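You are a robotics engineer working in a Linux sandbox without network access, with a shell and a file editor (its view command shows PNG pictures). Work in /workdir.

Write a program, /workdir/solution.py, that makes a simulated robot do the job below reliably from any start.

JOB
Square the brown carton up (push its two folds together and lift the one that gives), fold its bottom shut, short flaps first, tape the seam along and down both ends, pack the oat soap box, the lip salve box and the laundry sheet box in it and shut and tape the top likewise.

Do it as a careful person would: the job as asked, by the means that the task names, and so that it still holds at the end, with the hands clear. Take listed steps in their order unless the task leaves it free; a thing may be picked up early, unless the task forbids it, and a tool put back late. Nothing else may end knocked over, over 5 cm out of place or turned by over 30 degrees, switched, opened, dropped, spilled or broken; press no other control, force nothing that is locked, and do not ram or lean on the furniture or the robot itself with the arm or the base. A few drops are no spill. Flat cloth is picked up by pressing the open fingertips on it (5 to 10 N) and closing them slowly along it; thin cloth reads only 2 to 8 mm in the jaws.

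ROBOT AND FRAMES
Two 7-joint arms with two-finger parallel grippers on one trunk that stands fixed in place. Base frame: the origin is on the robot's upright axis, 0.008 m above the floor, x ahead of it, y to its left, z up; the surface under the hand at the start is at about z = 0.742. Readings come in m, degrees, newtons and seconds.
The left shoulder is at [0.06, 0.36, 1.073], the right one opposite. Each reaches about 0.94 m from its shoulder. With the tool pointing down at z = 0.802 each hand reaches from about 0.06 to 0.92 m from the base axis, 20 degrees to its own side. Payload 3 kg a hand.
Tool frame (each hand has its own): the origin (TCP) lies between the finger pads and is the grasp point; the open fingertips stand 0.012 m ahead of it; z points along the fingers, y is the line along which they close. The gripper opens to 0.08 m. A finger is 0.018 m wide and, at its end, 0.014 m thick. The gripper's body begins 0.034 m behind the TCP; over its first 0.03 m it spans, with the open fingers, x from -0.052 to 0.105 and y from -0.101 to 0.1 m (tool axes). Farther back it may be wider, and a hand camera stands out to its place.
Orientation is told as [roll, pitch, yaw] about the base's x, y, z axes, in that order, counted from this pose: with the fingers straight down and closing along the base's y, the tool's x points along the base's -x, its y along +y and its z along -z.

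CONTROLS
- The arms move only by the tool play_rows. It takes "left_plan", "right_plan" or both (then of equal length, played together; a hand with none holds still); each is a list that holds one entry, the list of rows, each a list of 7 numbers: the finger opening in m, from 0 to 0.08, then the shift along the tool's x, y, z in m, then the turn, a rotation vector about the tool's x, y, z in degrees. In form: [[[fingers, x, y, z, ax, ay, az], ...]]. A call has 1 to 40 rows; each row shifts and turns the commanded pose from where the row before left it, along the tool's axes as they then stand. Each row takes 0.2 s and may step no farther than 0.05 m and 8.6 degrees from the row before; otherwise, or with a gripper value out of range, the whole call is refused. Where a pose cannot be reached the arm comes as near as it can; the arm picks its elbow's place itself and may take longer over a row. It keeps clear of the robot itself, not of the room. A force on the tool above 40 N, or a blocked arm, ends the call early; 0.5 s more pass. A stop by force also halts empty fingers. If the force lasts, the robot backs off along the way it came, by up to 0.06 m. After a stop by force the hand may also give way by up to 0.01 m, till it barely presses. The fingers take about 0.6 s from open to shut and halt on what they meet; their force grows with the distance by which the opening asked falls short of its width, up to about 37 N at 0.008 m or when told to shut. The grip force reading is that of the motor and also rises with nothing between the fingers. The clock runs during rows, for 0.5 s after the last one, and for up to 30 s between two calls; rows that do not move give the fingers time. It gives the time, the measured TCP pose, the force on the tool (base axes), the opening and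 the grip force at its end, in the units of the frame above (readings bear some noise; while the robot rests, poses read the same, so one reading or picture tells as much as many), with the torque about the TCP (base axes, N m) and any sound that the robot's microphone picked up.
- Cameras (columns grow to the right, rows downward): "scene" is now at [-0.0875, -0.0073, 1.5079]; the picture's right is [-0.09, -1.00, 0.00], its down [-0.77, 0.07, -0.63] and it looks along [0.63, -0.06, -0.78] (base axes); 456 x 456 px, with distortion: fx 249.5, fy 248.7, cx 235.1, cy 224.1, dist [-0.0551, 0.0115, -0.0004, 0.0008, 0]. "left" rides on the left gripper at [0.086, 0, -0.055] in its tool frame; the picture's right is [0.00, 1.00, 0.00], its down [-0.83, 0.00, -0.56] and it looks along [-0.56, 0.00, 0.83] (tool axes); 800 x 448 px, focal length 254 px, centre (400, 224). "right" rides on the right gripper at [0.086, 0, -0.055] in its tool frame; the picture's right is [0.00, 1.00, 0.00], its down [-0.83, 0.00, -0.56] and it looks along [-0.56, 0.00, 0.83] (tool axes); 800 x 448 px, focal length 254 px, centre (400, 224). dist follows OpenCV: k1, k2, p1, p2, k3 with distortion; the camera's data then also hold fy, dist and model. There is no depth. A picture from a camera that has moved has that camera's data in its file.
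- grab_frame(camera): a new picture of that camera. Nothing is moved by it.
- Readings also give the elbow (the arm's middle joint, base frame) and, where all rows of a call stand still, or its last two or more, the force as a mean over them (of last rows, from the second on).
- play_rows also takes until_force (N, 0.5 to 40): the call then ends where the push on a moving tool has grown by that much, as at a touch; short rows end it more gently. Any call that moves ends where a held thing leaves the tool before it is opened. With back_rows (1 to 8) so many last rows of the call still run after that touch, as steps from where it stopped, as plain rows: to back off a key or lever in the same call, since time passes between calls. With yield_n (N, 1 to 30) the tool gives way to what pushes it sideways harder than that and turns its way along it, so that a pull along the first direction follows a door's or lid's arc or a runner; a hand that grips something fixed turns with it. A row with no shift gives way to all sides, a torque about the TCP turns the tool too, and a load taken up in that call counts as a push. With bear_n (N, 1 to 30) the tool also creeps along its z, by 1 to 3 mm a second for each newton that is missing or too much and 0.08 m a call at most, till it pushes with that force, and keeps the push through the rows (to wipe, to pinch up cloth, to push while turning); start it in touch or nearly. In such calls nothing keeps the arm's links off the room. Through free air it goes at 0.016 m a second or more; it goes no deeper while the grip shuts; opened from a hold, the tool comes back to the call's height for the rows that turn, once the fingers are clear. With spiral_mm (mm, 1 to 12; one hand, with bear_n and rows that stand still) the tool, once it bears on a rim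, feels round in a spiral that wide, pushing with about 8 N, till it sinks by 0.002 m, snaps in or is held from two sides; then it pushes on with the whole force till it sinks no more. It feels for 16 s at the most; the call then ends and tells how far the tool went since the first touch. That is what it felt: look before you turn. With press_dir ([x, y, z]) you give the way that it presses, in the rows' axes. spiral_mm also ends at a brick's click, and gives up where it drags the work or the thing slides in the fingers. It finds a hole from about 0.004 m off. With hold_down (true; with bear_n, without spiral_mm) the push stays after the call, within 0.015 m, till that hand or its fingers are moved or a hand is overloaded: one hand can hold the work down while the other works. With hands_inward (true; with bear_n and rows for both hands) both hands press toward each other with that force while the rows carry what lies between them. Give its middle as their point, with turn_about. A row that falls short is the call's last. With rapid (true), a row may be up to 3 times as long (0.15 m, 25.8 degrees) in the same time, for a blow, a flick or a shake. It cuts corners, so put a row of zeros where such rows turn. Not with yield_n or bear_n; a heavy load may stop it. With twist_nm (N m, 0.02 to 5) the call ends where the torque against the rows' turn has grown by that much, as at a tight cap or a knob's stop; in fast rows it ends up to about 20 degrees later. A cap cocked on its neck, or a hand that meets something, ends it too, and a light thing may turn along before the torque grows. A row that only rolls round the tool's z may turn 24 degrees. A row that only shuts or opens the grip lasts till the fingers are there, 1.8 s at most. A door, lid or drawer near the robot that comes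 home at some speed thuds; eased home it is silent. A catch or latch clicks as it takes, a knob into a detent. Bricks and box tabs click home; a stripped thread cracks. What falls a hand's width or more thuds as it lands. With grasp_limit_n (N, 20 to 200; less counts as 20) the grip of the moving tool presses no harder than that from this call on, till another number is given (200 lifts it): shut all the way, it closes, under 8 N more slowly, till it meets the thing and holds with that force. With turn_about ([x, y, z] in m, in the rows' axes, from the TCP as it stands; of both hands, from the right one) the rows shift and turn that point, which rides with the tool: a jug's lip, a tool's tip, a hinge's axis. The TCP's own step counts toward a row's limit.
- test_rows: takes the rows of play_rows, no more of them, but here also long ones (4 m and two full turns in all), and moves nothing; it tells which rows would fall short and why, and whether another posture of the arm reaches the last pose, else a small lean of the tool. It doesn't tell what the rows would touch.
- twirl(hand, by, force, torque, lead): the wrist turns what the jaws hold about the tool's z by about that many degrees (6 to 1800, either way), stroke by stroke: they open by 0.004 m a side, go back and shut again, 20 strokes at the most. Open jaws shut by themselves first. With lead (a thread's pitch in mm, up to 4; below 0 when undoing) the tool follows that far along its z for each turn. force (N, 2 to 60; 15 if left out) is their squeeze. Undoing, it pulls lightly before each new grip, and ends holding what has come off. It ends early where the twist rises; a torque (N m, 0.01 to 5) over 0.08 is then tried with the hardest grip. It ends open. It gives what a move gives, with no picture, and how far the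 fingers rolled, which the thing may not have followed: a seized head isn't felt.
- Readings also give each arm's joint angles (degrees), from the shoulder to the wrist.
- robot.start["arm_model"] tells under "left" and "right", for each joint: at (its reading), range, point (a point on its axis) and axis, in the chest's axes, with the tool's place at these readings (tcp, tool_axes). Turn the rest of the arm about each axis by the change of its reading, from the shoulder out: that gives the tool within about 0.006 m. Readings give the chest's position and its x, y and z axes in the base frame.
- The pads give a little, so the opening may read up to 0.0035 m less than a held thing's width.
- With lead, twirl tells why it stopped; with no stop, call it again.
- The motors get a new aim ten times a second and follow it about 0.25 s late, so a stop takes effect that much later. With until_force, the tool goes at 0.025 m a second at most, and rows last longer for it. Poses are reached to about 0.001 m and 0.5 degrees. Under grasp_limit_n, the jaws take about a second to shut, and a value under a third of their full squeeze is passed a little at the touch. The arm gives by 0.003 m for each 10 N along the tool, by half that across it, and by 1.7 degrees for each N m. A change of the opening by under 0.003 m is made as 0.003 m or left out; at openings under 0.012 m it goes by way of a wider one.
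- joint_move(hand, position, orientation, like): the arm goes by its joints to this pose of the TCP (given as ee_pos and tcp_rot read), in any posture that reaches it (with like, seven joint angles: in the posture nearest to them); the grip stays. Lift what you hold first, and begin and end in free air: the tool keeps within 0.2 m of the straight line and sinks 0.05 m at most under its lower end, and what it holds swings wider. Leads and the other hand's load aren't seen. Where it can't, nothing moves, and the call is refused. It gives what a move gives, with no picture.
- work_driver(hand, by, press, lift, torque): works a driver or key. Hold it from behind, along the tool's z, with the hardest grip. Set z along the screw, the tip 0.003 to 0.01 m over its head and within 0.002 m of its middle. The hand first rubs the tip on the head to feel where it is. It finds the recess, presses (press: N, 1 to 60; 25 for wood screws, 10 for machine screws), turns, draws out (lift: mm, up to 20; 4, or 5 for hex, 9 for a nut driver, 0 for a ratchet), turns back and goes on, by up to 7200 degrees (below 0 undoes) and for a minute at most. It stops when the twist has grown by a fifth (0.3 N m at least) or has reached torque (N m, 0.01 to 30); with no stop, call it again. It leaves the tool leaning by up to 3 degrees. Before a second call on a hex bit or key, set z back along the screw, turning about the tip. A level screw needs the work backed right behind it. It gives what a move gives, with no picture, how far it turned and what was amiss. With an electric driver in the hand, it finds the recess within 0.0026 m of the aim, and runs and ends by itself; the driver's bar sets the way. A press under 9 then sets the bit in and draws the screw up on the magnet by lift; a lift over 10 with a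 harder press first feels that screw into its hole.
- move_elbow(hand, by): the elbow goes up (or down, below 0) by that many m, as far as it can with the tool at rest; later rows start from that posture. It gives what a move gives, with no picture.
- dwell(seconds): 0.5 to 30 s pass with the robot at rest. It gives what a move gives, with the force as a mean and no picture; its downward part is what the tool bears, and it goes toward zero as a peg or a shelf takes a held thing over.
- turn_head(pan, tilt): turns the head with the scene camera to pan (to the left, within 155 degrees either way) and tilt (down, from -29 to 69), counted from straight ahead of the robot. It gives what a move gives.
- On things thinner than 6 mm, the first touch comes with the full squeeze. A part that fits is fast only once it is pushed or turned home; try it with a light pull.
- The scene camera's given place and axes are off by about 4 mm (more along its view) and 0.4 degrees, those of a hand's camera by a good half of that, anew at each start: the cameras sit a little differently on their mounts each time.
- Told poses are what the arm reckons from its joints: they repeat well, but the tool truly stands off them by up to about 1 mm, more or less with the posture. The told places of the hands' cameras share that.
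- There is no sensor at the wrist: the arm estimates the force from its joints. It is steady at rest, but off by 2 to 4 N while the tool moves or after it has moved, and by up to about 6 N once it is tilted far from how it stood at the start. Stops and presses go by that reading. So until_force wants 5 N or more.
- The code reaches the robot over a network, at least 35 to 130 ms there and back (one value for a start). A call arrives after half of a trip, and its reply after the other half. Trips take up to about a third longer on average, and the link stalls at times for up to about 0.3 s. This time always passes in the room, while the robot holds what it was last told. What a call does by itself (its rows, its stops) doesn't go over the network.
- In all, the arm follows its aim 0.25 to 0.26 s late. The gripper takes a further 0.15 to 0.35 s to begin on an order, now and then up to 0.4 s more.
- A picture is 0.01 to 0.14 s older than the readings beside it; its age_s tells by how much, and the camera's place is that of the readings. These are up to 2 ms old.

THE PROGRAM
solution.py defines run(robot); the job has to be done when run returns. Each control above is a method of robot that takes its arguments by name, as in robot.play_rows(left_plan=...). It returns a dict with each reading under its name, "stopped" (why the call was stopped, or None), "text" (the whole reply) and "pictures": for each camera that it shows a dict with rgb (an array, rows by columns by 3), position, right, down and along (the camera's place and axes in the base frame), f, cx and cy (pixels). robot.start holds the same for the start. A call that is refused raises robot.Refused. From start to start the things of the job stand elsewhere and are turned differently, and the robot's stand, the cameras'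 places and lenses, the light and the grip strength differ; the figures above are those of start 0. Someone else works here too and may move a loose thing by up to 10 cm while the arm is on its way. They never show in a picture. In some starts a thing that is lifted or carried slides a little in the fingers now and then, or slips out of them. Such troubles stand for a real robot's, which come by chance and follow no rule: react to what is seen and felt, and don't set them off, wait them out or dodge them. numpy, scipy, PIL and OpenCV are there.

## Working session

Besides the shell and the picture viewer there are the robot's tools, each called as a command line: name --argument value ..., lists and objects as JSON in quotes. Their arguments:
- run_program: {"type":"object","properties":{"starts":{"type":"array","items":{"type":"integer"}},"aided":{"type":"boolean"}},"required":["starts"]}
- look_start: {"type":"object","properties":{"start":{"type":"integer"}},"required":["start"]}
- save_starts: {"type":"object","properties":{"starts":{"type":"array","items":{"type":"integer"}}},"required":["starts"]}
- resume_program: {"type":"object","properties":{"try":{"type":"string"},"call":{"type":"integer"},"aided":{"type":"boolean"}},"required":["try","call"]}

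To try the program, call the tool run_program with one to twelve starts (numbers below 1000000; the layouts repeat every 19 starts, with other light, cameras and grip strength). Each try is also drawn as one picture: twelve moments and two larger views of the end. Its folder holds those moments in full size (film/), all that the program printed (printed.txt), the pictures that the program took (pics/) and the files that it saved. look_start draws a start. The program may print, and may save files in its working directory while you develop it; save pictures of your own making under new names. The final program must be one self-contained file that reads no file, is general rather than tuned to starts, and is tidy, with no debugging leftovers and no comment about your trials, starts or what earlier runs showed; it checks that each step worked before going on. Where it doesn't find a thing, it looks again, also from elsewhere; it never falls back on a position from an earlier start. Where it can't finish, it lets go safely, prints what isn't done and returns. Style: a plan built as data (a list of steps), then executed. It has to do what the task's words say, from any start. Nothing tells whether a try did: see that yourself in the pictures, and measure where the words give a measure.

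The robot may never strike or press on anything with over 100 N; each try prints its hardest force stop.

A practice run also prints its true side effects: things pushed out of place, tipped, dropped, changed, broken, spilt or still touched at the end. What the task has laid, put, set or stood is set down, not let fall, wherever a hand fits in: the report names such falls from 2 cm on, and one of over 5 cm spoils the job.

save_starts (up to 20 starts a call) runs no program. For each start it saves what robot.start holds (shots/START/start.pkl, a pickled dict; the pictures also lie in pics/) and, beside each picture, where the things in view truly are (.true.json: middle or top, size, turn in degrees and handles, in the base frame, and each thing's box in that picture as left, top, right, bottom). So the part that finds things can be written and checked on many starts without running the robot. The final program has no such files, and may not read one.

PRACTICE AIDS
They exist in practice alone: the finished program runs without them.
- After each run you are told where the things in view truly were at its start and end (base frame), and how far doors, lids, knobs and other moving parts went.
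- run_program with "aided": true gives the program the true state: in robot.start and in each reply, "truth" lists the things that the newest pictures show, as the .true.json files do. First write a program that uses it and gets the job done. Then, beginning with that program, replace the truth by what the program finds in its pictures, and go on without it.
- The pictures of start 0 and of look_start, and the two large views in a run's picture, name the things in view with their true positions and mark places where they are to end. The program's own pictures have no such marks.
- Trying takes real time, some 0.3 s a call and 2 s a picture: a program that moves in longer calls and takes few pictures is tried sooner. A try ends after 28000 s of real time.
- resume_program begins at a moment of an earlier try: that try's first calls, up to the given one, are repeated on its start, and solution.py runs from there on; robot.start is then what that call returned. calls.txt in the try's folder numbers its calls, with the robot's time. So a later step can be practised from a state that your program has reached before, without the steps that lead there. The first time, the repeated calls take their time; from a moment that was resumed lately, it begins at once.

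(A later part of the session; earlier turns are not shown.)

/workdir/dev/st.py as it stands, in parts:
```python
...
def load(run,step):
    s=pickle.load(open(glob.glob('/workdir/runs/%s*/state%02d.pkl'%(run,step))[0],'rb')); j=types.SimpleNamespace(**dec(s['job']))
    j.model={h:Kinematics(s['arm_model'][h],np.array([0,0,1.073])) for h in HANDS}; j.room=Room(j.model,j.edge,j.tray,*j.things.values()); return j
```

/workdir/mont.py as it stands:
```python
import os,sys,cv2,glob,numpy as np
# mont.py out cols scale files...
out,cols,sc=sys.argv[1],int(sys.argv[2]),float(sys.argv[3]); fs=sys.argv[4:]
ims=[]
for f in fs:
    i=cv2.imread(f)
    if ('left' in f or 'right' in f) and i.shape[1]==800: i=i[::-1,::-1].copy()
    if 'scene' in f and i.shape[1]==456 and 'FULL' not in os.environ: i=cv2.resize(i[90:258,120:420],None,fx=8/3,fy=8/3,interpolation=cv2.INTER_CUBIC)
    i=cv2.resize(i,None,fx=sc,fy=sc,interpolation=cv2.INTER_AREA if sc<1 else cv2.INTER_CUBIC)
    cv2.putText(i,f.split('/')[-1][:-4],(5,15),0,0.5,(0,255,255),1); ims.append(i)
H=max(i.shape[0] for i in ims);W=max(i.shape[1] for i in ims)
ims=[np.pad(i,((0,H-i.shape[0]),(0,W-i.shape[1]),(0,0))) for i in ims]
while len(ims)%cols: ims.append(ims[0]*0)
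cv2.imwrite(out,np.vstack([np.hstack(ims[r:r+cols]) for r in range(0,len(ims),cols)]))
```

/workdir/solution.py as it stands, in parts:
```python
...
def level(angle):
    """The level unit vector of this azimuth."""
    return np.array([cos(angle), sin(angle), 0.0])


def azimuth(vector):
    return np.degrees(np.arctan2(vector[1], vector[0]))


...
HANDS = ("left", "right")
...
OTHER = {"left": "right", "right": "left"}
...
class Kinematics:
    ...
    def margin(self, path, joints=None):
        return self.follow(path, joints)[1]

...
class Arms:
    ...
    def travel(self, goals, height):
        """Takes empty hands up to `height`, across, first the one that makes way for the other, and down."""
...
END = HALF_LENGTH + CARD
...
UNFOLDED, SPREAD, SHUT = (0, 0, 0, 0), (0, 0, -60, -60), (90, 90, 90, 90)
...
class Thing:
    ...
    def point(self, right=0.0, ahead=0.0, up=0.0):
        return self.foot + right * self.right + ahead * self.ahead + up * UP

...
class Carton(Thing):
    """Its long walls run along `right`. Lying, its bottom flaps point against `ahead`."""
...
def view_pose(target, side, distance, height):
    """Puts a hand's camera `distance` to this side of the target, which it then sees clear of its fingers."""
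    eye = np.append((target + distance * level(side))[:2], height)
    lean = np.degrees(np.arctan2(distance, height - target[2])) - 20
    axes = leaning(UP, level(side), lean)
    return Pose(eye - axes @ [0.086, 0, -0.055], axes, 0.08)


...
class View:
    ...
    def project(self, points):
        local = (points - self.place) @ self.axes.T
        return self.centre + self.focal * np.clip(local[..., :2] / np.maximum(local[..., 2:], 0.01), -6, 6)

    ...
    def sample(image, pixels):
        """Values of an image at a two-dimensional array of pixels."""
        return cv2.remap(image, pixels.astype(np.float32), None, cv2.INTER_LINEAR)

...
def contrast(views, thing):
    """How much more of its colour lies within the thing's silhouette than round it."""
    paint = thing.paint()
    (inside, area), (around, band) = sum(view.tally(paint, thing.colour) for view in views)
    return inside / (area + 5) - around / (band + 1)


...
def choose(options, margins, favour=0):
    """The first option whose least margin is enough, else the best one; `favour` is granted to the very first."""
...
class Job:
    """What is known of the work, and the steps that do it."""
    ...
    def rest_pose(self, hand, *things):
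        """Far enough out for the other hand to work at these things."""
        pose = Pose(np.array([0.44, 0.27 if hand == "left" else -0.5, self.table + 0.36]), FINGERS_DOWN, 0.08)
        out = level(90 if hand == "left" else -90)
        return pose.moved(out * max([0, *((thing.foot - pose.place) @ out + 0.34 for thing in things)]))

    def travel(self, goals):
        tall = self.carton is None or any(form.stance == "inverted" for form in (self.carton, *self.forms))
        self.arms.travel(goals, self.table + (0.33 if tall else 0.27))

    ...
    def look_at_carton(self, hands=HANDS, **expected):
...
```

View /workdir/m2.png

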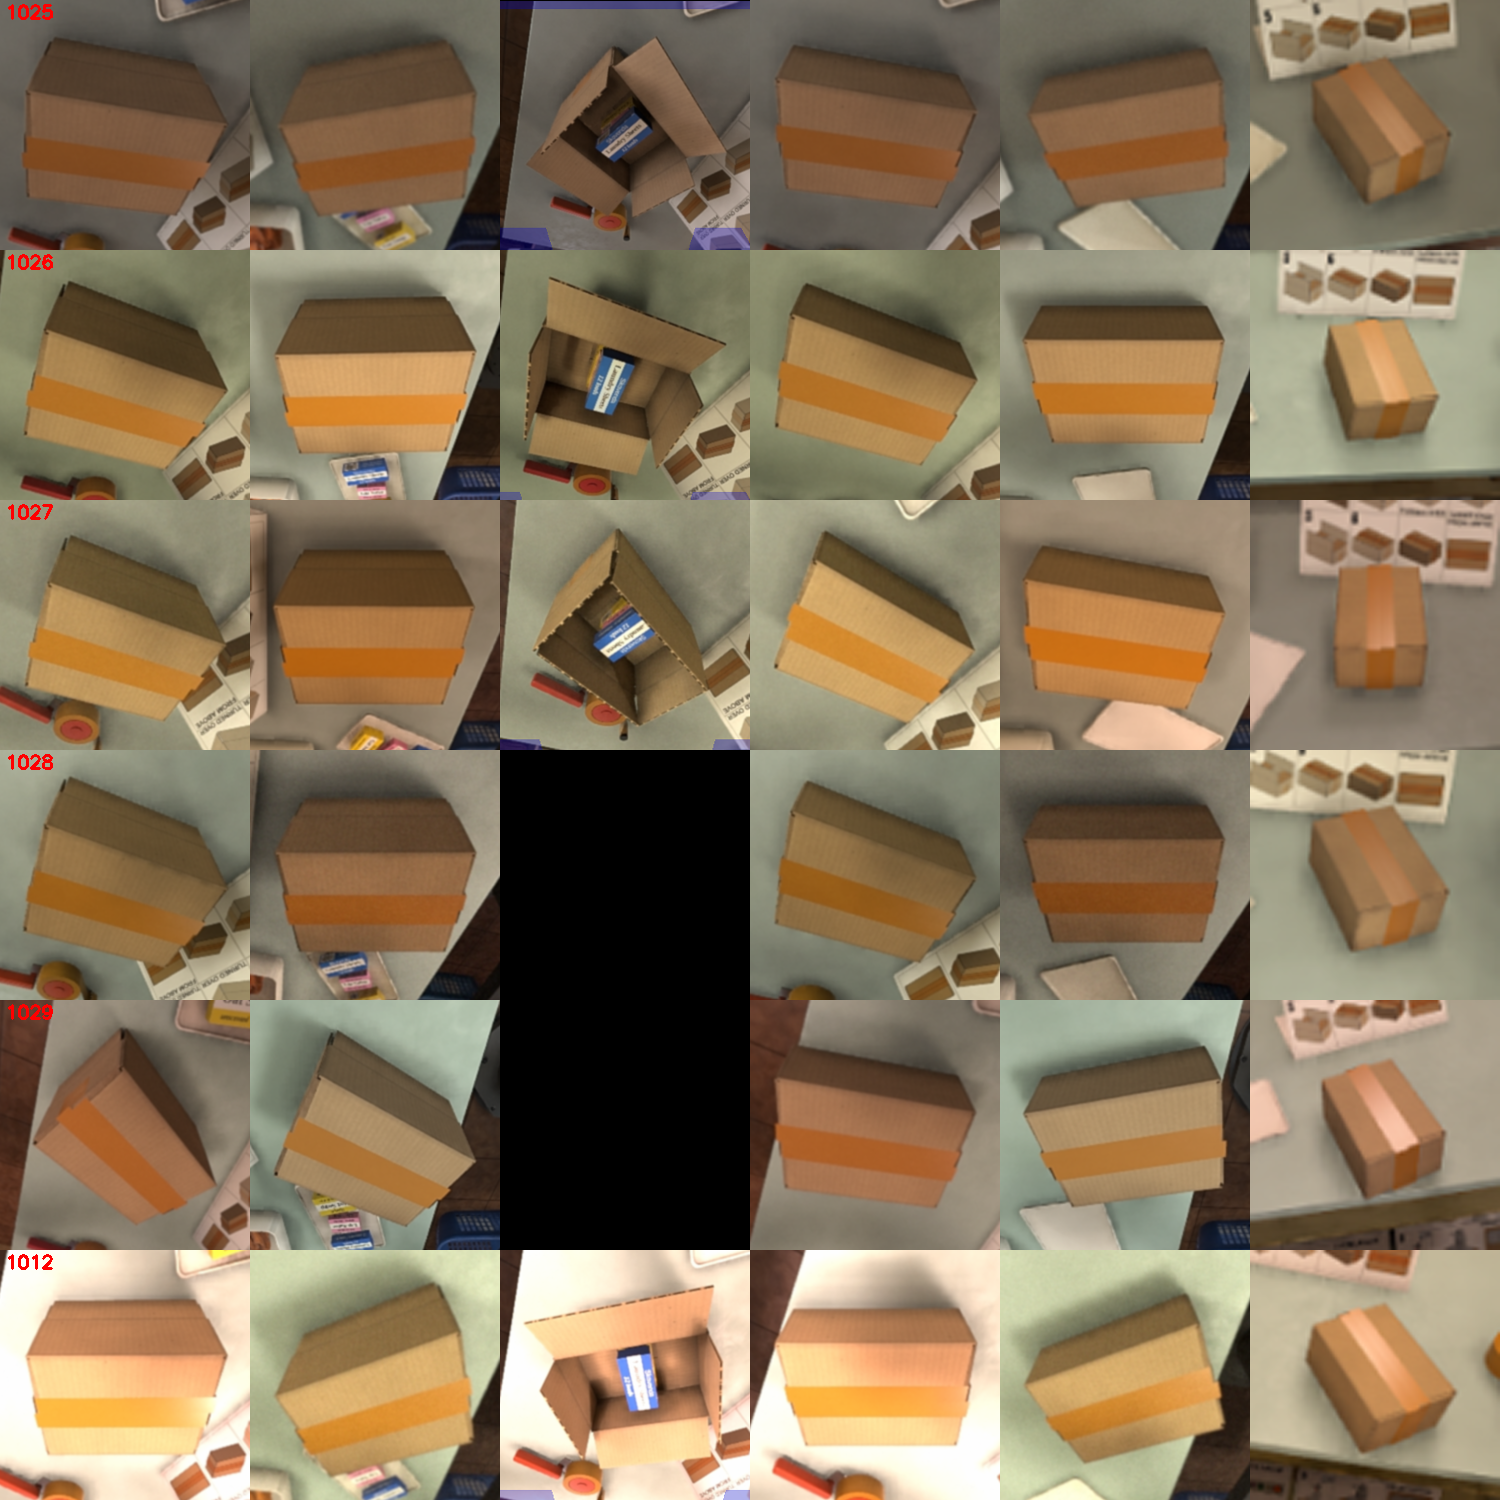

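View /workdir/m1.png

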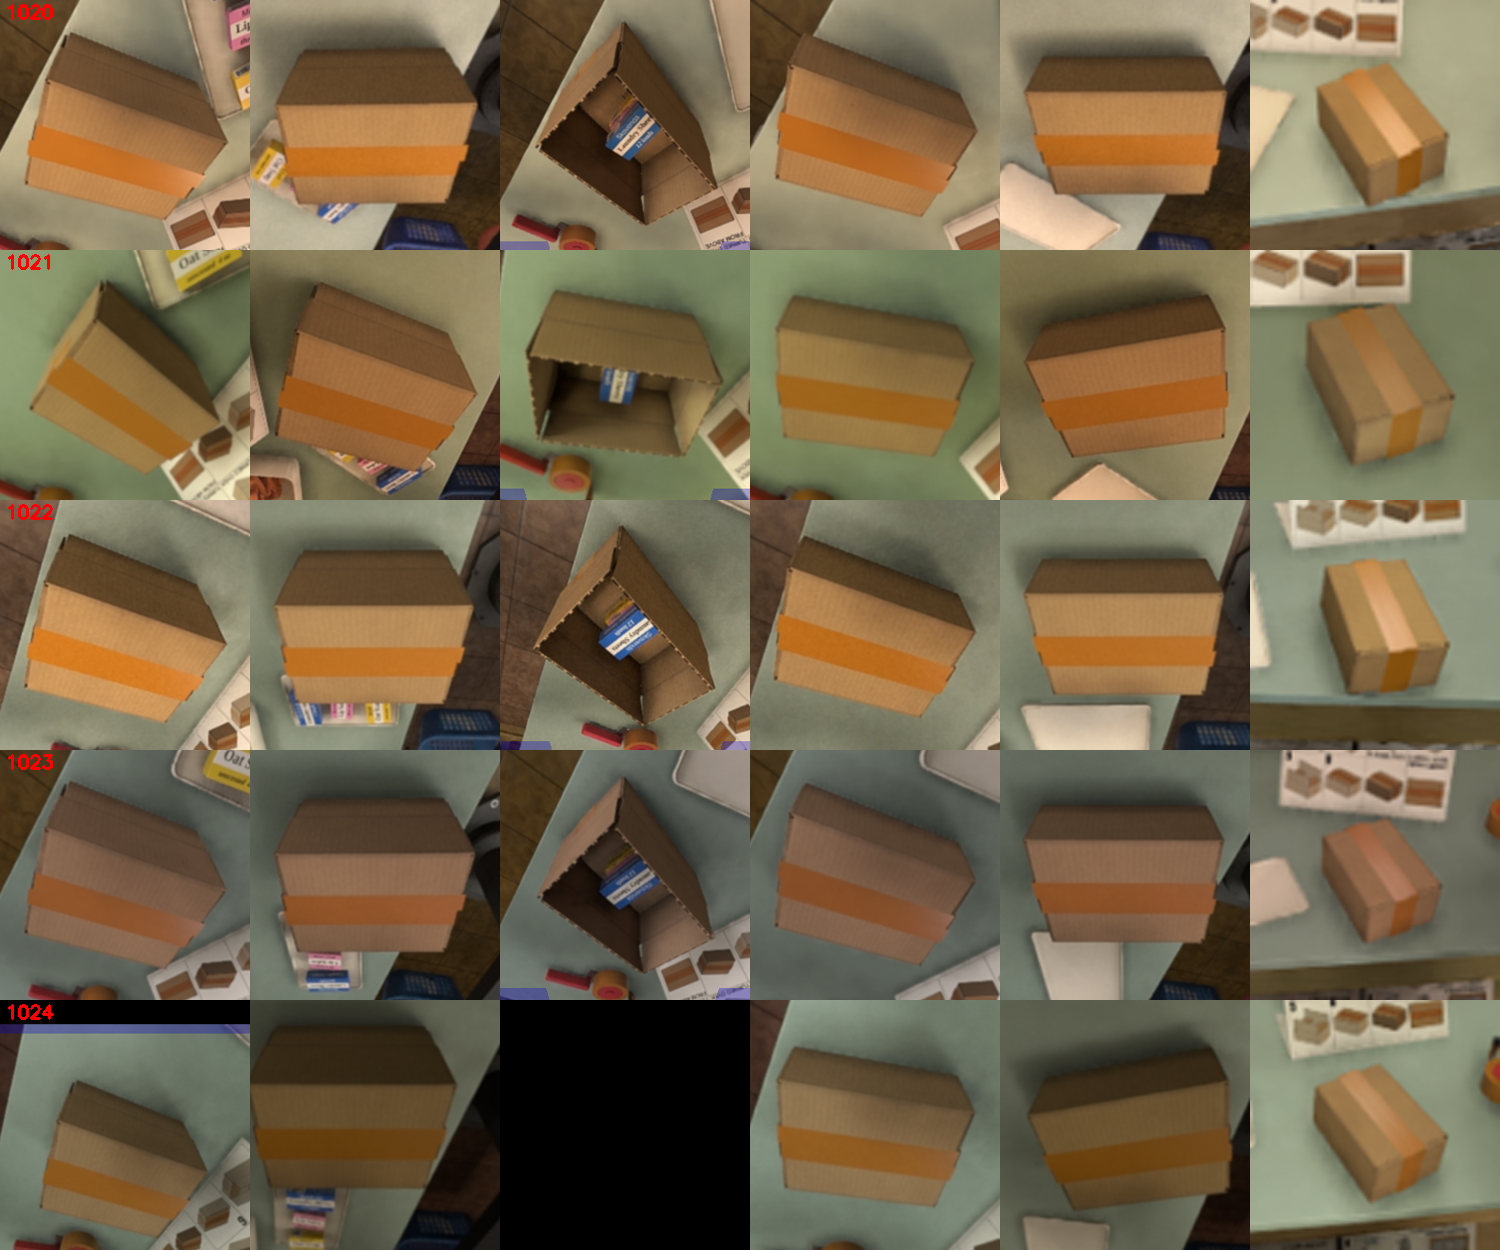

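```bash
cd /workdir && grep -n "def view_pose" -A10 solution.py; grep -n "^def choose" -A16 solution.py; for s in 1028 1029; do ls runs/089_start$s/pics/*.png | sed 's/.*\///;s/.png//' | tail -42 | tr '\n' ' '; echo; done; for s in $(seq 1020 1029); do tail -1 runs/089_start$s/calls.txt; done; grep -n "class Arms" -A16 solution.py
```

```text
715:def view_pose(target, side, distance, height):
716-    """Puts a hand's camera `distance` to this side of the target, which it then sees clear of its fingers."""
717-    eye = np.append((target + distance * level(side))[:2], height)
718-    lean = np.degrees(np.arctan2(distance, height - target[2])) - 20
719-    axes = leaning(UP, level(side), lean)
720-    return Pose(eye - axes @ [0.086, 0, -0.055], axes, 0.08)
721-
722-
723-def together(poses):
724-    """Turns a list of poses for both hands into a path for each."""
725-    return {hand: [pair[hand] for pair in poses] for hand in HANDS}
1094:def choose(options, margins, favour=0):
1095-    """The first option whose least margin is enough, else the best one; `favour` is granted to the very first."""
1096-    queue = [(-ENOUGH, rank, ENOUGH, iter(margins(option)), option) for rank, option in enumerate(options)]
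1097-    while True:
1098-        cost, rank, least, rest, option = heappop(queue)
1099-        margin = next(rest, None)
1100-        if margin is None:
1101-            return option
1102-        margin += favour * (rank == 0)
1103-        cost += max(0, least - margin) + max(0, SECOND_BEST - margin) / 2  # one poor margin is no excuse for another
1104-        heappush(queue, (round(cost, 3), rank, min(least, margin), rest, option))
1105-
1106-
1107-class Room:
1108-    """Tells the margins of moves: to the things on the table, to its edge and to the ends of the arms' reach."""
1109-
1110-    def __init__(self, models, edge, tray, gun, *boxes):
302_right 306_right 311_left 312_right 322_left 323_right 327_right 333_left 334_right 343_left 344_right 349_left 350_right 358_left 359_right 364_left 365_right 372_left 373_right 377_left 378_right 387_left 388_right 392_left 393_right 401_left 402_right 406_left 407_right 416_left 417_right 421_left 422_right 429_left 430_right 434_left 435_right 437_left 438_right 441_right 513_left 514_right 
295_left 296_right 303_left 304_right 308_left 309_right 318_left 319_right 323_left 329_left 330_right 339_left 340_right 345_left 350_left 351_right 360_left 361_right 366_left 371_left 372_right 381_left 382_right 387_left 388_right 395_left 396_right 401_left 402_right 410_left 411_right 415_left 416_right 423_left 424_right 428_left 429_right 431_left 432_right 435_right 513_left 514_right 
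512 1013.4 s joint_move
496 990.8 s joint_move
517 1047.5 s joint_move
494 976.8 s joint_move
450 879.1 s joint_move
466 939.0 s joint_move
470 939.3 s joint_move
497 1047.5 s joint_move
464 977.7 s joint_move
464 908.1 s joint_move
275:class Arms:
276-    """Moves the hands through poses given in the base frame."""
277-
278-    def __init__(self, robot):
279-        self.robot = robot
280-        self.reading = robot.start
281-        chest = np.array(robot.start["chest position"])
282-        self.model = {hand: Kinematics(robot.start["arm_model"][hand], chest) for hand in HANDS}
283-        self.aim = {hand: self.pose(hand) for hand in HANDS}
284-
285-    def pose(self, hand):
286-        axes = Rotation.from_euler("xyz", self.reading[hand + "_tcp_rot"], degrees=True).as_matrix()
287-        return Pose(np.array(self.reading[hand + "_ee_pos"]), axes @ FINGERS_DOWN, self.opening(hand))
288-
289-    def opening(self, hand):
290-        return float(np.clip(self.reading[hand + "_width"], 0, 0.08))
291-
```

```bash
cd /workdir && python3 - <<'E'
import pickle,numpy as np,json
S=pickle.load(open('shots/0/start.pkl','rb'))
model=json.dumps(S['arm_model'],default=lambda a:np.asarray(a).tolist())
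ends={1013:(0.622,-0.326,0.803,-170),990:(0.631,-0.164,0.793,-160),976:(0.608,-0.363,0.806,-170),879:(0.577,-0.319,0.801,-160),977:(0.586,-0.338,0.81,-170),908:(0.65,-0.148,0.796,-160),1:(0.671,-0.264,0.81,-170),2:(0.619,-0.228,0.797,-160),3:(0.661,-0.274,0.795,-170),4:(0.66,-0.099,0.812,-180)}
open('solution.py','w').write(open('final_089.py').read()+'''

def run(robot):
    robot.start.setdefault("arm_model", %s)
    job = Job(robot)
    views = job.eyes.views(*HANDS)
    forms = [Carton(np.array([x, y, z - 0.0528]) + 0.0765 * level(yaw - 90), yaw + 270, "upright", 90.0, SHUT) for x, y, z, yaw in %r]
    c = job.carton = max(forms, key=lambda c: contrast(views, c) + 0.0)
    job.table = c.foot[2]
    c = job.look_at_carton()
    target = c.point(END, up=0.05)
    far = azimuth(c.right)
    options = [(hand, view_pose(target, far + sign * swing, distance, job.table + height))
               for swing in (35, 45, 55, 62) for distance in (0.26, 0.2) for height in (0.42,) for hand, sign in (("right", -1), ("left", 1))]
    hand, pose = choose(options, lambda o: [job.arms.model[o[0]].margin([o[1]])])
    job.travel({OTHER[hand]: job.rest_pose(OTHER[hand], c)})
    job.travel({hand: pose})
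    view = job.eyes.views(hand)[0]
    grid = np.array([[c.point(END, a, u) for a in np.arange(-0.095, 0.095, 0.0005)] for u in np.arange(0.125, -0.015, -0.0005)])
    cv2.imwrite("far_end.png", view.sample(view.rgb, view.project(grid))[..., ::-1].astype(np.uint8))
''' % (model, list(ends.values())))
E
python3 mont.py m.png 3 0.62 runs/089_start1024/pics/372_left.png runs/089_start1028/pics/343_left.png runs/089_start1029/pics/381_left.png runs/089_start1024/pics/373_right.png runs/089_start1028/pics/344_right.png runs/089_start1029/pics/382_right.png
```

```text
(no output)
```

resume_program --try "089_start1020" --call 512

```text
start 1020: the program crashed; ended at 1013 s after 0 calls; force stops 0; side effects: none; picture: runs/090_start1020/film.png
truly, at the start (base frame, m): brown carton middle [0.707, -0.277, 0.753], turned -109.0 degrees; oat soap box middle [0.794, -0.029, 0.771], turned 61.0 degrees; brown carton inside top [0.665, -0.262, 0.83], turned -109.0 degrees; lip salve box middle [0.723, 0.016, 0.766], turned 52.0 degrees; laundry sheet box middle [0.656, 0.059, 0.77], turned 59.0 degrees; brown carton back bottom flap middle [0.575, -0.39, 0.762], turned to 0.0 degrees (shut 90.0, open 0.0); brown carton back wall middle [0.659, -0.419, 0.762], turned to 178.0 degrees (shut 90.0, open 0.0); brown carton front bottom flap middle [0.623, -0.248, 0.753], turned to 0.0 degrees (shut 90.0, open 0.0); brown carton left bottom flap middle [0.638, -0.216, 0.759], turned to 0.0 degrees (shut 90.0, open 0.0); brown carton back top flap middle [0.744, -0.447, 0.762], turned to 0.0 degrees (shut 90.0, open 0.0); brown carton left wall middle [0.719, -0.243, 0.759], turned to 2.0 degrees (shut 90.0, open 0.0); brown carton front top flap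 middle [0.792, -0.305, 0.753], turned to 0.0 degrees (shut 90.0, open 0.0); red tape gun middle [0.639, -0.671, 0.78], turned -14.0 degrees; brown carton left top flap middle [0.799, -0.27, 0.759], turned to 0.0 degrees (shut 90.0, open 0.0)
truly, at the end (base frame, m): brown carton middle [0.622, -0.326, 0.803], turned -170.0 degrees; oat soap box middle [0.607, -0.248, 0.771], turned 111.0 degrees; lip salve box middle [0.606, -0.249, 0.798], turned 106.0 degrees; laundry sheet box middle [0.607, -0.247, 0.824], turned 111.0 degrees; brown carton right top flap middle [0.533, -0.262, 0.85], turned to 90.0 degrees (shut 90.0, open 0.0); brown carton front top flap middle [0.615, -0.288, 0.854], turned to 90.3 degrees (shut 90.0, open 0.0); brown carton right wall middle [0.495, -0.27, 0.803], turned to 87.5 degrees (shut 90.0, open 0.0); brown carton back top flap middle [0.596, -0.213, 0.854], turned to 90.3 degrees (shut 90.0, open 0.0); brown carton left top flap middle [0.678, -0.239, 0.85], turned to 90.0 degrees (shut 90.0, open 0.0); red tape gun middle [0.644, -0.672, 0.78], turned -13.0 degrees
truly, parts that move: brown carton back bottom flap turns from 90 (shut) to 0 (open) degrees: 0 at the start, -0.3 to 90.3 on the way, 90 at the end; brown carton back wall turns from 90 (shut) to 0 (open) degrees: 178 at the start, 46.1 to 178 on the way, 92.5 at the end; brown carton front bottom flap turns from 90 (shut) to 0 (open) degrees: 0 at the start, 0 to 90.3 on the way, 90 at the end; brown carton left bottom flap turns from 90 (shut) to 0 (open) degrees: 0 at the start, 0 to 144.4 on the way, 89.7 at the end; brown carton back top flap turns from 90 (shut) to 0 (open) degrees: 0 at the start, -102.6 to 90.3 on the way, 90.3 at the end; brown carton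 left wall turns from 90 (shut) to 0 (open) degrees: 2 at the start, 2 to 133.9 on the way, 87.5 at the end; brown carton front top flap turns from 90 (shut) to 0 (open) degrees: 0 at the start, -101.3 to 90.3 on the way, 90.3 at the end; brown carton left top flap turns from 90 (shut) to 0 (open) degrees: 0 at the start, 0 to 141.2 on the way, 90 at the end
Traceback (most recent call last):
  File "solution.py", line 1952, in run
    robot.start.setdefault("arm_model", {"left": {"at": [11.46, -4.79, 5.0, 131.08, 0.5, 53.7, 16.11], "range": [[-164.0, 164.0], [-99.0, 99.0], [-164.0, 164.0], [6.0, 174.0], [-164.0, 164.0], [-33.0, 179.0], [-209.0, 119.0]], "point": [[0.06, 0.36, 0.0], [0.06, 0.36, 0.0], [0.0341, 0.3652, 0.3149], [0.113, 0.3419, 0.3218], [0.4569, 0.2416, 0.1608], [0.4569, 0.2416, 0.1608], [0.5414, 0.2172, 0.0538]], "axis": [[0.0, 0.0, -1.0], [0.1987, 0.9801, 0.0], [0.0819, -0.0166, -0.9965], [0.2831, 0.9591, 0.0073], [-0.7741, 0.224, 0.5922], [0.2782, 0.9605, 0.0003], [0.0002, -0.0003, 1.0]], "slides": [false, false, false, false, false, false, false], "tcp": [0.5414, 0.2172, -0.0462], "tool_axes": [[-1.0, 0.0007, 0.0002], [0.0007, 1.0, 0.0003], [-0.0002, 0.0003, -1.0]]}, "right": {"at": [5.7, 7.14, 3.09, 116.01, -0.47, 56.81, 9.01], "range": [[-164.0, 164.0], [-99.0, 99.0], [-164.0, 164.0], [6.0, 174.0], [-164.0, 164.0], [-33.0, 179.0], [-209.0, 119.0]], "point": [[0.06, -0.36, 0.0], [0.06, -0.36, 0.0], [0.0991, -0.3561, 0.3136], [0.18, -0.3436, 0.3033], [0.5422, -0.2868, 0.1625], [0.5422, -0.2868, 0.1625], [0.6292, -0.273, 0.0556]], "axis": [[0.0, 0.0, 1.0], [-0.0993, 0.9951, 0.0], [0.1236, 0.0123, 0.9923], [-0.1523, 0.9883, 0.0067], [0.827, 0.1312, -0.5467], [-0.1567, 0.9876, -0.0001], [0.001, 0.0, -1.0]], "slides": [false, false, false, false, false, false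, false], "tcp": [0.6293, -0.273, -0.0444], "tool_axes": [[-1.0, 0.0, -0.001], [0.0, 1.0, 0.0], [0.001, 0.0, -1.0]]}})
                                                                                                                                                                                                                                                                                                                                                                                                                                                                                                                                                                                                                     ^^^^^
NameError: name 'false' is not defined. Did you mean: 'False'?
```

View /workdir/m.png

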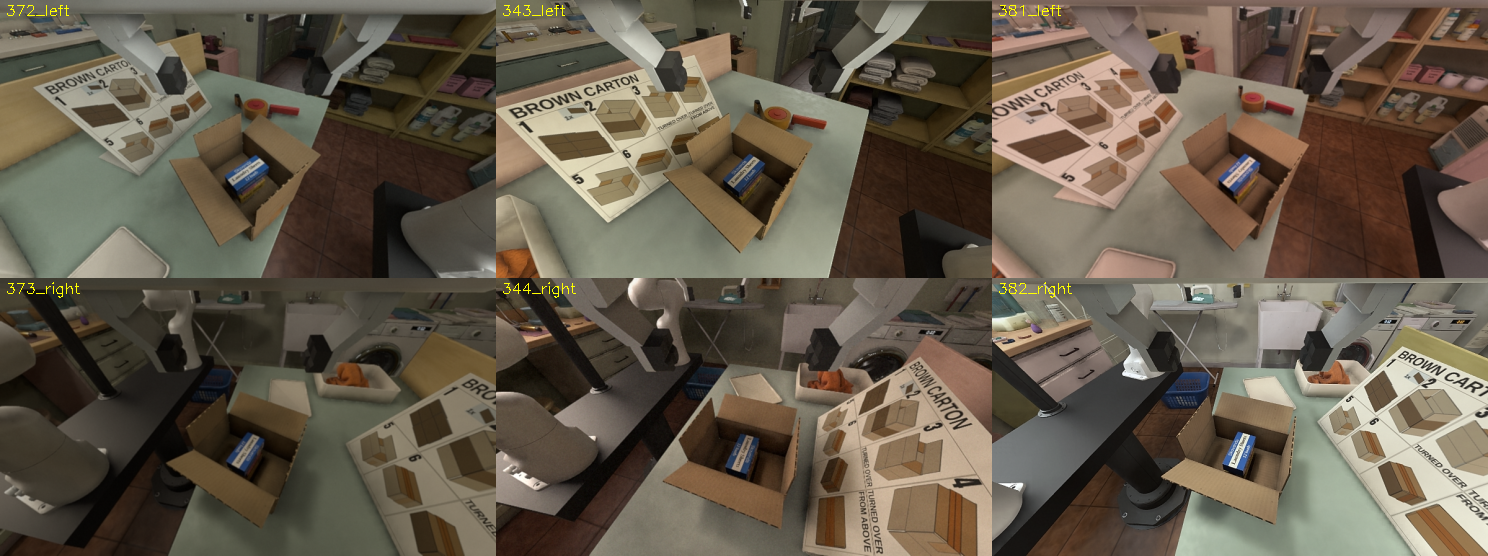

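```bash
cd /workdir && sed -i '/robot.start.setdefault/s/false/False/g' solution.py && cp solution.py dev/far_check.py
```

```text
(no output)
```

resume_program --try "089_start1020" --call 512

```text
start 1020: the program ran to its end; ended at 1025 s after 9 calls; force stops 0; side effects: none; picture: runs/091_start1020/film.png
truly, at the start (base frame, m): brown carton middle [0.707, -0.277, 0.753], turned -109.0 degrees; oat soap box middle [0.794, -0.029, 0.771], turned 61.0 degrees; brown carton inside top [0.665, -0.262, 0.83], turned -109.0 degrees; lip salve box middle [0.723, 0.016, 0.766], turned 52.0 degrees; laundry sheet box middle [0.656, 0.059, 0.77], turned 59.0 degrees; brown carton back bottom flap middle [0.575, -0.39, 0.762], turned to 0.0 degrees (shut 90.0, open 0.0); brown carton back wall middle [0.659, -0.419, 0.762], turned to 178.0 degrees (shut 90.0, open 0.0); brown carton front bottom flap middle [0.623, -0.248, 0.753], turned to 0.0 degrees (shut 90.0, open 0.0); brown carton left bottom flap middle [0.638, -0.216, 0.759], turned to 0.0 degrees (shut 90.0, open 0.0); brown carton back top flap middle [0.744, -0.447, 0.762], turned to 0.0 degrees (shut 90.0, open 0.0); brown carton left wall middle [0.719, -0.243, 0.759], turned to 2.0 degrees (shut 90.0, open 0.0); brown carton front top flap middle [0.792, -0.305, 0.753], turned to 0.0 degrees (shut 90.0, open 0.0); red tape gun middle [0.639, -0.671, 0.78], turned -14.0 degrees; brown carton left top flap middle [0.799, -0.27, 0.759], turned to 0.0 degrees (shut 90.0, open 0.0)
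truly, at the end (base frame, m): brown carton middle [0.622, -0.326, 0.803], turned -170.0 degrees; brown carton left top flap middle [0.678, -0.239, 0.85], turned to 90.0 degrees (shut 90.0, open 0.0); brown carton front top flap middle [0.615, -0.288, 0.854], turned to 90.3 degrees (shut 90.0, open 0.0); brown carton left wall middle [0.716, -0.231, 0.803], turned to 87.5 degrees (shut 90.0, open 0.0); brown carton back top flap middle [0.596, -0.213, 0.854], turned to 90.3 degrees (shut 90.0, open 0.0); brown carton right top flap middle [0.533, -0.262, 0.85], turned to 90.0 degrees (shut 90.0, open 0.0); carton leaflet middle [1.022, -0.221, 0.884], turned -110.0 degrees; brown carton back wall middle [0.589, -0.175, 0.803], turned to 92.5 degrees (shut 90.0, open 0.0); brown carton right wall middle [0.495, -0.27, 0.803], turned to 87.5 degrees (shut 90.0, open 0.0)
truly, parts that move: brown carton back bottom flap turns from 90 (shut) to 0 (open) degrees: 0 at the start, 0 to 0 on the way, 0 at the end; brown carton back wall turns from 90 (shut) to 0 (open) degrees: 178 at the start, 92.5 to 178 on the way, 92.5 at the end; brown carton front bottom flap turns from 90 (shut) to 0 (open) degrees: 0 at the start, 0 to 0 on the way, 0 at the end; brown carton left bottom flap turns from 90 (shut) to 0 (open) degrees: 0 at the start, 0 to 0 on the way, 0 at the end; brown carton back top flap turns from 90 (shut) to 0 (open) degrees: 0 at the start, 0 to 90.3 on the way, 90.3 at the end; brown carton left wall turns from 90 (shut) to 0 (open) degrees: 2 at the start, 2 to 87.5 on the way, 87.5 at the end; brown carton front top flap turns from 90 (shut) to 0 (open) degrees: 0 at the start, 0 to 90.3 on the way, 90.3 at the end; brown carton left top flap turns from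 90 (shut) to 0 (open) degrees: 0 at the start, 0 to 90 on the way, 90 at the end
```

```bash
cd /workdir && cp final_089.py solution.py; ls runs/091_start1020 runs/091_start1020/pics; python3 mont.py m.png 2 1 runs/091_start1020/far_end.png $(ls runs/091_start1020/pics/*.png | tail -1)
```

```text
runs/091_start1020:
calls.txt
far_end.png
film
film.png
pics
printed.txt
solution.py

runs/091_start1020/pics:
568_left.json
568_left.png
569_right.json
569_right.png
572_left.json
572_left.png
573_right.json
573_right.png
576_right.json
576_right.png
```

View /workdir/m.png

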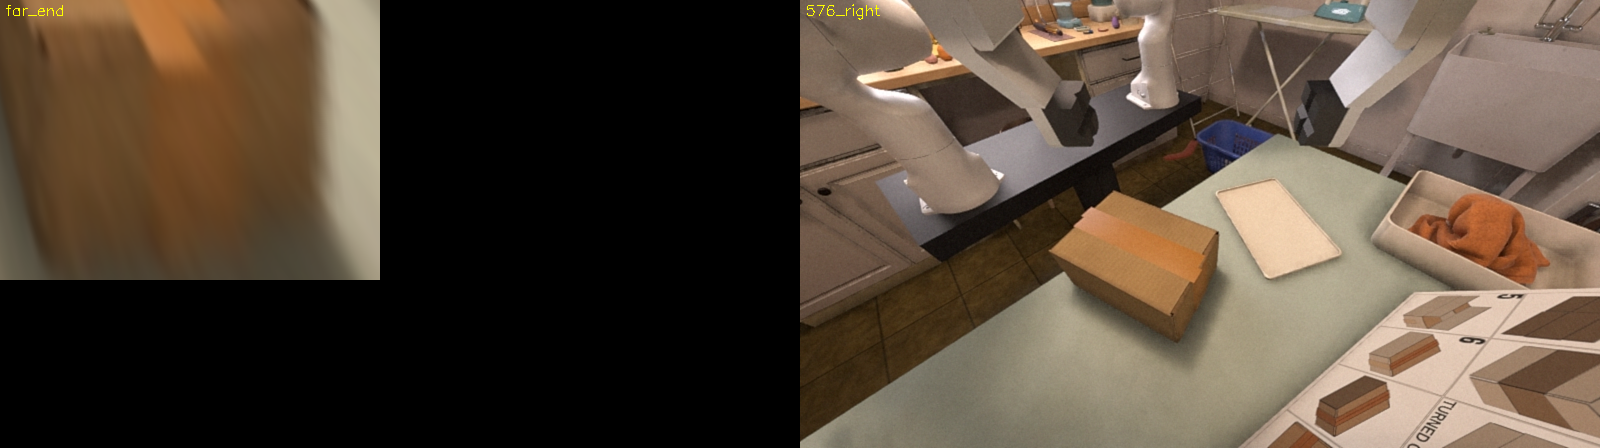

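```bash
cd /workdir && cp dev/far_check.py solution.py
```

```text
(no output)
```

resume_program --try "089_start1021" --call 496

```text
start 1021: the program ran to its end; ended at 1006 s after 10 calls; force stops 0; side effects: none; picture: runs/092_start1021/film.png
truly, at the start (base frame, m): brown carton middle [0.608, -0.033, 0.743], turned -98.0 degrees; oat soap box middle [0.643, 0.22, 0.761], turned 59.0 degrees; brown carton inside top [0.563, -0.027, 0.819], turned -98.0 degrees; lip salve box middle [0.574, 0.269, 0.756], turned 50.0 degrees; laundry sheet box middle [0.509, 0.315, 0.76], turned 57.0 degrees; brown carton back bottom flap middle [0.499, -0.169, 0.752], turned to 0.0 degrees (shut 90.0, open 0.0); brown carton back wall middle [0.587, -0.181, 0.752], turned to 178.0 degrees (shut 90.0, open 0.0); brown carton front bottom flap middle [0.52, -0.021, 0.743], turned to 0.0 degrees (shut 90.0, open 0.0); brown carton left bottom flap middle [0.528, 0.014, 0.749], turned to 0.0 degrees (shut 90.0, open 0.0); brown carton left wall middle [0.612, 0.002, 0.749], turned to 2.0 degrees (shut 90.0, open 0.0); brown carton back top flap middle [0.675, -0.193, 0.752], turned to 0.0 degrees (shut 90.0, open 0.0); toiletries tray middle [0.578, 0.267, 0.746], turned 55.0 degrees; brown carton front top flap middle [0.696, -0.045, 0.743], turned to 0.0 degrees (shut 90.0, open 0.0); brown carton left top flap middle [0.697, -0.01, 0.749], turned to 0.0 degrees (shut 90.0, open 0.0); orange t-shirt middle [0.89, 0.434, 0.777], its own corners (two of the hem, then the upper outer ends) [[0.9, 0.355, 0.746], [0.887, 0.426, 0.746], [0.985, 0.489, 0.746], [0.817, 0.374, 0.746]], the middle of its top edge [0.908, 0.519, 0.75], 21% lying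 open
truly, at the end (base frame, m): brown carton middle [0.633, -0.162, 0.793], turned -160.0 degrees; brown carton left top flap middle [0.674, -0.066, 0.84], turned to 90.0 degrees (shut 90.0, open 0.0); carton leaflet middle [0.934, 0.039, 0.874], turned -85.0 degrees; brown carton back top flap middle [0.589, -0.055, 0.844], turned to 90.3 degrees (shut 90.0, open 0.0); brown carton left wall middle [0.709, -0.052, 0.793], turned to 88.4 degrees (shut 90.0, open 0.0); brown carton front top flap middle [0.619, -0.126, 0.844], turned to 90.3 degrees (shut 90.0, open 0.0); red tape gun middle [0.628, -0.459, 0.77], turned -11.0 degrees; brown carton back wall middle [0.576, -0.019, 0.793], turned to 91.6 degrees (shut 90.0, open 0.0); brown carton right top flap middle [0.535, -0.115, 0.84], turned to 90.0 degrees (shut 90.0, open 0.0)
truly, parts that move: brown carton back bottom flap turns from 90 (shut) to 0 (open) degrees: 0 at the start, -1 to 90.3 on the way, 90 at the end; brown carton back wall turns from 90 (shut) to 0 (open) degrees: 178 at the start, 46 to 178 on the way, 91.6 at the end; brown carton front bottom flap turns from 90 (shut) to 0 (open) degrees: 0 at the start, -0.1 to 90.3 on the way, 90 at the end; brown carton left bottom flap turns from 90 (shut) to 0 (open) degrees: 0 at the start, 0 to 142.1 on the way, 89.7 at the end; brown carton left wall turns from 90 (shut) to 0 (open) degrees: 2 at the start, 2 to 134 on the way, 88.4 at the end; brown carton back top flap turns from 90 (shut) to 0 (open) degrees: 0 at the start, -101.6 to 90.3 on the way, 90.3 at the end; brown carton front top flap turns from 90 (shut) to 0 (open) degrees: 0 at the start, -102.2 to 90.3 on the way, 90.3 at the end; brown carton left top flap turns from 90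 (shut) to 0 (open) degrees: 0 at the start, 0 to 144.6 on the way, 90 at the end
```

resume_program --try "089_start1022" --call 517

```text
start 1022: the program crashed; ended at 1059 s after 10 calls; force stops 0; side effects: none; picture: runs/093_start1022/film.png
truly, at the start (base frame, m): brown carton middle [0.691, -0.191, 0.76], turned -99.0 degrees; oat soap box middle [0.608, 0.09, 0.778], turned -75.0 degrees; brown carton inside top [0.647, -0.184, 0.836], turned -99.0 degrees; lip salve box middle [0.69, 0.106, 0.773], turned -84.0 degrees; laundry sheet box middle [0.769, 0.12, 0.777], turned -77.0 degrees; brown carton back bottom flap middle [0.581, -0.325, 0.769], turned to 0.0 degrees (shut 90.0, open 0.0); brown carton right bottom flap middle [0.579, -0.36, 0.762], turned to -0.0 degrees (shut 90.0, open 0.0); brown carton back wall middle [0.669, -0.339, 0.769], turned to 178.0 degrees (shut 90.0, open 0.0); toiletries tray middle [0.686, 0.105, 0.763], turned -79.0 degrees; brown carton back top flap middle [0.756, -0.352, 0.769], turned to 0.0 degrees (shut 90.0, open 0.0); brown carton front bottom flap middle [0.604, -0.177, 0.76], turned to 0.0 degrees (shut 90.0, open 0.0); brown carton left bottom flap middle [0.613, -0.143, 0.766], turned to 0.0 degrees (shut 90.0, open 0.0); brown carton left wall middle [0.697, -0.156, 0.766], turned to 2.0 degrees (shut 90.0, open 0.0); brown carton front top flap middle [0.779, -0.204, 0.76], turned to 0.0 degrees (shut 90.0, open 0.0); brown carton left top flap middle [0.781, -0.169, 0.766], turned to 0.0 degrees (shut 90.0, open 0.0)
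truly, at the end (base frame, m): brown carton middle [0.671, -0.264, 0.81], turned -170.0 degrees; brown carton left top flap middle [0.728, -0.177, 0.857], turned to 90.0 degrees (shut 90.0, open 0.0); brown carton front top flap middle [0.664, -0.227, 0.861], turned to 90.3 degrees (shut 90.0, open 0.0); brown carton back top flap middle [0.646, -0.151, 0.861], turned to 90.3 degrees (shut 90.0, open 0.0); brown carton left wall middle [0.765, -0.169, 0.81], turned to 88.0 degrees (shut 90.0, open 0.0); brown carton right top flap middle [0.582, -0.201, 0.857], turned to 90.0 degrees (shut 90.0, open 0.0); brown carton back wall middle [0.639, -0.114, 0.81], turned to 92.0 degrees (shut 90.0, open 0.0); carton leaflet middle [1.068, -0.219, 0.891], turned -76.0 degrees; brown carton right wall middle [0.545, -0.208, 0.81], turned to 88.0 degrees (shut 90.0, open 0.0)
truly, parts that move: brown carton back bottom flap turns from 90 (shut) to 0 (open) degrees: 0 at the start, -1.5 to 90.3 on the way, 90 at the end; brown carton right bottom flap turns from 90 (shut) to 0 (open) degrees: -0 at the start, -0 to 144.4 on the way, 89.7 at the end; brown carton back wall turns from 90 (shut) to 0 (open) degrees: 178 at the start, 46.3 to 178 on the way, 92 at the end; brown carton back top flap turns from 90 (shut) to 0 (open) degrees: 0 at the start, -103.3 to 90.3 on the way, 90.3 at the end; brown carton front bottom flap turns from 90 (shut) to 0 (open) degrees: 0 at the start, -1.5 to 90.4 on the way, 90 at the end; brown carton left bottom flap turns from 90 (shut) to 0 (open) degrees: 0 at the start, 0 to 144.4 on the way, 89.7 at the end; brown carton left wall turns from 90 (shut) to 0 (open) degrees: 2 at the start, 2 to 133.7 on the way, 88 at the end; brown carton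 front top flap turns from 90 (shut) to 0 (open) degrees: 0 at the start, -102.4 to 90.4 on the way, 90.3 at the end
Traceback (most recent call last):
  File "solution.py", line 365, in swing
    self.reading = self.robot.joint_move(hand=hand, position=goal.place.tolist(), orientation=angles.tolist(),
                   ~~~~~~~~~~~~~~~~~~~~~^^^^^^^^^^^^^^^^^^^^^^^^^^^^^^^^^^^^^^^^^^^^^^^^^^^^^^^^^^^^^^^^^^^^^^
Refused: it found no way there; nothing moved

During handling of the above exception, another exception occurred:

Traceback (most recent call last):
  File "solution.py", line 1965, in run
    job.travel({hand: pose})
    ~~~~~~~~~~^^^^^^^^^^^^^^
  File "solution.py", line 1335, in travel
    self.arms.travel(goals, self.table + (0.33 if tall else 0.27))
    ~~~~~~~~~~~~~~~~^^^^^^^^^^^^^^^^^^^^^^^^^^^^^^^^^^^^^^^^^^^^^^
  File "solution.py", line 384, in travel
    self.swing(hand, above[hand], ways[hand][-1])
    ~~~~~~~~~~^^^^^^^^^^^^^^^^^^^^^^^^^^^^^^^^^^^
  File "solution.py", line 368, in swing
    return self.carry(hand, goal, 0)
           ~~~~~~~~~~^^^^^^^^^^^^^^^
  File "solution.py", line 359, in carry
    self.move({hand: self.route(hand, goal, height)})
    ~~~~~~~~~^^^^^^^^^^^^^^^^^^^^^^^^^^^^^^^^^^^^^^^^
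  File "solution.py", line 335, in move
    raise Trouble(stopped or f"the {short[0]} hand could not reach its pose")
<run_path>.Trouble: the right hand could not reach its pose
```

resume_program --try "089_start1023" --call 494

```text
start 1023: the program ran to its end; ended at 989 s after 10 calls; force stops 0; side effects: none; picture: runs/094_start1023/film.png
truly, at the start (base frame, m): brown carton middle [0.672, -0.286, 0.756], turned -100.0 degrees; oat soap box middle [0.649, -0.081, 0.774], turned 14.0 degrees; brown carton inside top [0.628, -0.278, 0.832], turned -100.0 degrees; lip salve box middle [0.634, 0.002, 0.769], turned 5.0 degrees; laundry sheet box middle [0.621, 0.08, 0.773], turned 12.0 degrees; brown carton back bottom flap middle [0.559, -0.418, 0.765], turned to 0.0 degrees (shut 90.0, open 0.0); brown carton back wall middle [0.647, -0.433, 0.765], turned to 178.0 degrees (shut 90.0, open 0.0); brown carton front bottom flap middle [0.585, -0.271, 0.756], turned to 0.0 degrees (shut 90.0, open 0.0); toiletries tray middle [0.635, -0.002, 0.759], turned 10.0 degrees; brown carton left bottom flap middle [0.594, -0.237, 0.762], turned to 0.0 degrees (shut 90.0, open 0.0); brown carton back top flap middle [0.734, -0.448, 0.765], turned to 0.0 degrees (shut 90.0, open 0.0); brown carton left wall middle [0.678, -0.251, 0.762], turned to 2.0 degrees (shut 90.0, open 0.0); brown carton front top flap middle [0.76, -0.3, 0.756], turned to 0.0 degrees (shut 90.0, open 0.0); brown carton left top flap middle [0.762, -0.265, 0.762], turned to 0.0 degrees (shut 90.0, open 0.0); red tape gun middle [0.693, -0.686, 0.783], turned 2.0 degrees
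truly, at the end (base frame, m): brown carton middle [0.608, -0.363, 0.806], turned -170.0 degrees; brown carton left top flap middle [0.665, -0.276, 0.853], turned to 90.0 degrees (shut 90.0, open 0.0); brown carton front top flap middle [0.601, -0.325, 0.857], turned to 90.3 degrees (shut 90.0, open 0.0); brown carton left wall middle [0.702, -0.268, 0.806], turned to 87.9 degrees (shut 90.0, open 0.0); brown carton back top flap middle [0.583, -0.25, 0.857], turned to 90.3 degrees (shut 90.0, open 0.0); carton leaflet middle [0.961, -0.365, 0.887], turned -110.0 degrees; brown carton right top flap middle [0.519, -0.299, 0.853], turned to 90.0 degrees (shut 90.0, open 0.0); brown carton back wall middle [0.576, -0.212, 0.806], turned to 92.1 degrees (shut 90.0, open 0.0); brown carton right wall middle [0.482, -0.307, 0.806], turned to 87.9 degrees (shut 90.0, open 0.0)
truly, parts that move: brown carton back bottom flap turns from 90 (shut) to 0 (open) degrees: 0 at the start, -1.5 to 90.3 on the way, 90 at the end; brown carton back wall turns from 90 (shut) to 0 (open) degrees: 178 at the start, 45.8 to 178 on the way, 92.1 at the end; brown carton front bottom flap turns from 90 (shut) to 0 (open) degrees: 0 at the start, -1.5 to 90.4 on the way, 90 at the end; brown carton left bottom flap turns from 90 (shut) to 0 (open) degrees: 0 at the start, 0 to 142.4 on the way, 89.7 at the end; brown carton back top flap turns from 90 (shut) to 0 (open) degrees: 0 at the start, -101.2 to 90.3 on the way, 90.3 at the end; brown carton left wall turns from 90 (shut) to 0 (open) degrees: 2 at the start, 2 to 134.2 on the way, 87.9 at the end; brown carton front top flap turns from 90 (shut) to 0 (open) degrees: 0 at the start, -101.7 to 90.4 on the way, 90.3 at the end;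 brown carton left top flap turns from 90 (shut) to 0 (open) degrees: 0 at the start, 0 to 143.7 on the way, 90 at the end
```

resume_program --try "089_start1024" --call 450

```text
start 1024: the program ran to its end; ended at 890 s after 10 calls; force stops 0; side effects: none; picture: runs/095_start1024/film.png
truly, at the start (base frame, m): brown carton middle [0.553, -0.18, 0.75], turned -61.0 degrees; oat soap box middle [0.641, 0.201, 0.768], turned -175.0 degrees; brown carton inside top [0.514, -0.201, 0.827], turned -61.0 degrees; lip salve box middle [0.643, 0.118, 0.763], turned 176.0 degrees; laundry sheet box middle [0.645, 0.038, 0.767], turned -177.0 degrees; brown carton front bottom flap middle [0.475, -0.222, 0.75], turned to 0.0 degrees (shut 90.0, open 0.0); toiletries tray middle [0.643, 0.122, 0.753], turned -179.0 degrees; brown carton back bottom flap middle [0.547, -0.354, 0.759], turned to 0.0 degrees (shut 90.0, open 0.0); brown carton left bottom flap middle [0.462, -0.189, 0.756], turned to 0.0 degrees (shut 90.0, open 0.0); brown carton back wall middle [0.625, -0.311, 0.759], turned to 178.0 degrees (shut 90.0, open 0.0); brown carton left wall middle [0.536, -0.149, 0.756], turned to 2.0 degrees (shut 90.0, open 0.0); brown carton front top flap middle [0.631, -0.137, 0.75], turned to 0.0 degrees (shut 90.0, open 0.0); brown carton left top flap middle [0.611, -0.108, 0.756], turned to 0.0 degrees (shut 90.0, open 0.0); brown carton back top flap middle [0.703, -0.269, 0.759], turned to 0.0 degrees (shut 90.0, open 0.0); orange t-shirt middle [0.918, 0.257, 0.784], its own corners (two of the hem, then the upper outer ends) [[0.923, 0.177, 0.754], [0.914, 0.25, 0.754], [1.016, 0.306, 0.753], [0.841, 0.201, 0.753]], the middle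 of its top edge [0.94, 0.341, 0.757], 21% lying open; washing tub middle [0.927, 0.254, 0.783], turned -90.0 degrees
truly, at the end (base frame, m): brown carton middle [0.577, -0.319, 0.801], turned -160.0 degrees; brown carton left top flap middle [0.618, -0.223, 0.847], turned to 90.0 degrees (shut 90.0, open 0.0); brown carton front top flap middle [0.564, -0.283, 0.851], turned to 90.3 degrees (shut 90.0, open 0.0); brown carton left wall middle [0.654, -0.209, 0.801], turned to 88.4 degrees (shut 90.0, open 0.0); brown carton back top flap middle [0.533, -0.212, 0.851], turned to 90.3 degrees (shut 90.0, open 0.0); carton leaflet middle [0.95, -0.307, 0.881], turned -82.0 degrees; brown carton right top flap middle [0.479, -0.272, 0.847], turned to 90.0 degrees (shut 90.0, open 0.0); brown carton back wall middle [0.52, -0.176, 0.801], turned to 91.6 degrees (shut 90.0, open 0.0); toiletries tray middle [0.643, 0.122, 0.753], turned -179.0 degrees; brown carton right wall middle [0.444, -0.285, 0.801], turned to 88.4 degrees (shut 90.0, open 0.0)
truly, parts that move: brown carton front bottom flap turns from 90 (shut) to 0 (open) degrees: 0 at the start, 0 to 90.3 on the way, 90 at the end; brown carton back bottom flap turns from 90 (shut) to 0 (open) degrees: 0 at the start, -0.2 to 90.3 on the way, 90 at the end; brown carton left bottom flap turns from 90 (shut) to 0 (open) degrees: 0 at the start, 0 to 142.8 on the way, 89.7 at the end; brown carton back wall turns from 90 (shut) to 0 (open) degrees: 178 at the start, 46.1 to 178 on the way, 91.6 at the end; brown carton left wall turns from 90 (shut) to 0 (open) degrees: 2 at the start, 2 to 133.9 on the way, 88.4 at the end; brown carton front top flap turns from 90 (shut) to 0 (open) degrees: 0 at the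 start, -103 to 90.3 on the way, 90.3 at the end; brown carton left top flap turns from 90 (shut) to 0 (open) degrees: 0 at the start, 0 to 142.4 on the way, 90 at the end; brown carton back top flap turns from 90 (shut) to 0 (open) degrees: 0 at the start, -101.7 to 90.3 on the way, 90.3 at the end
```

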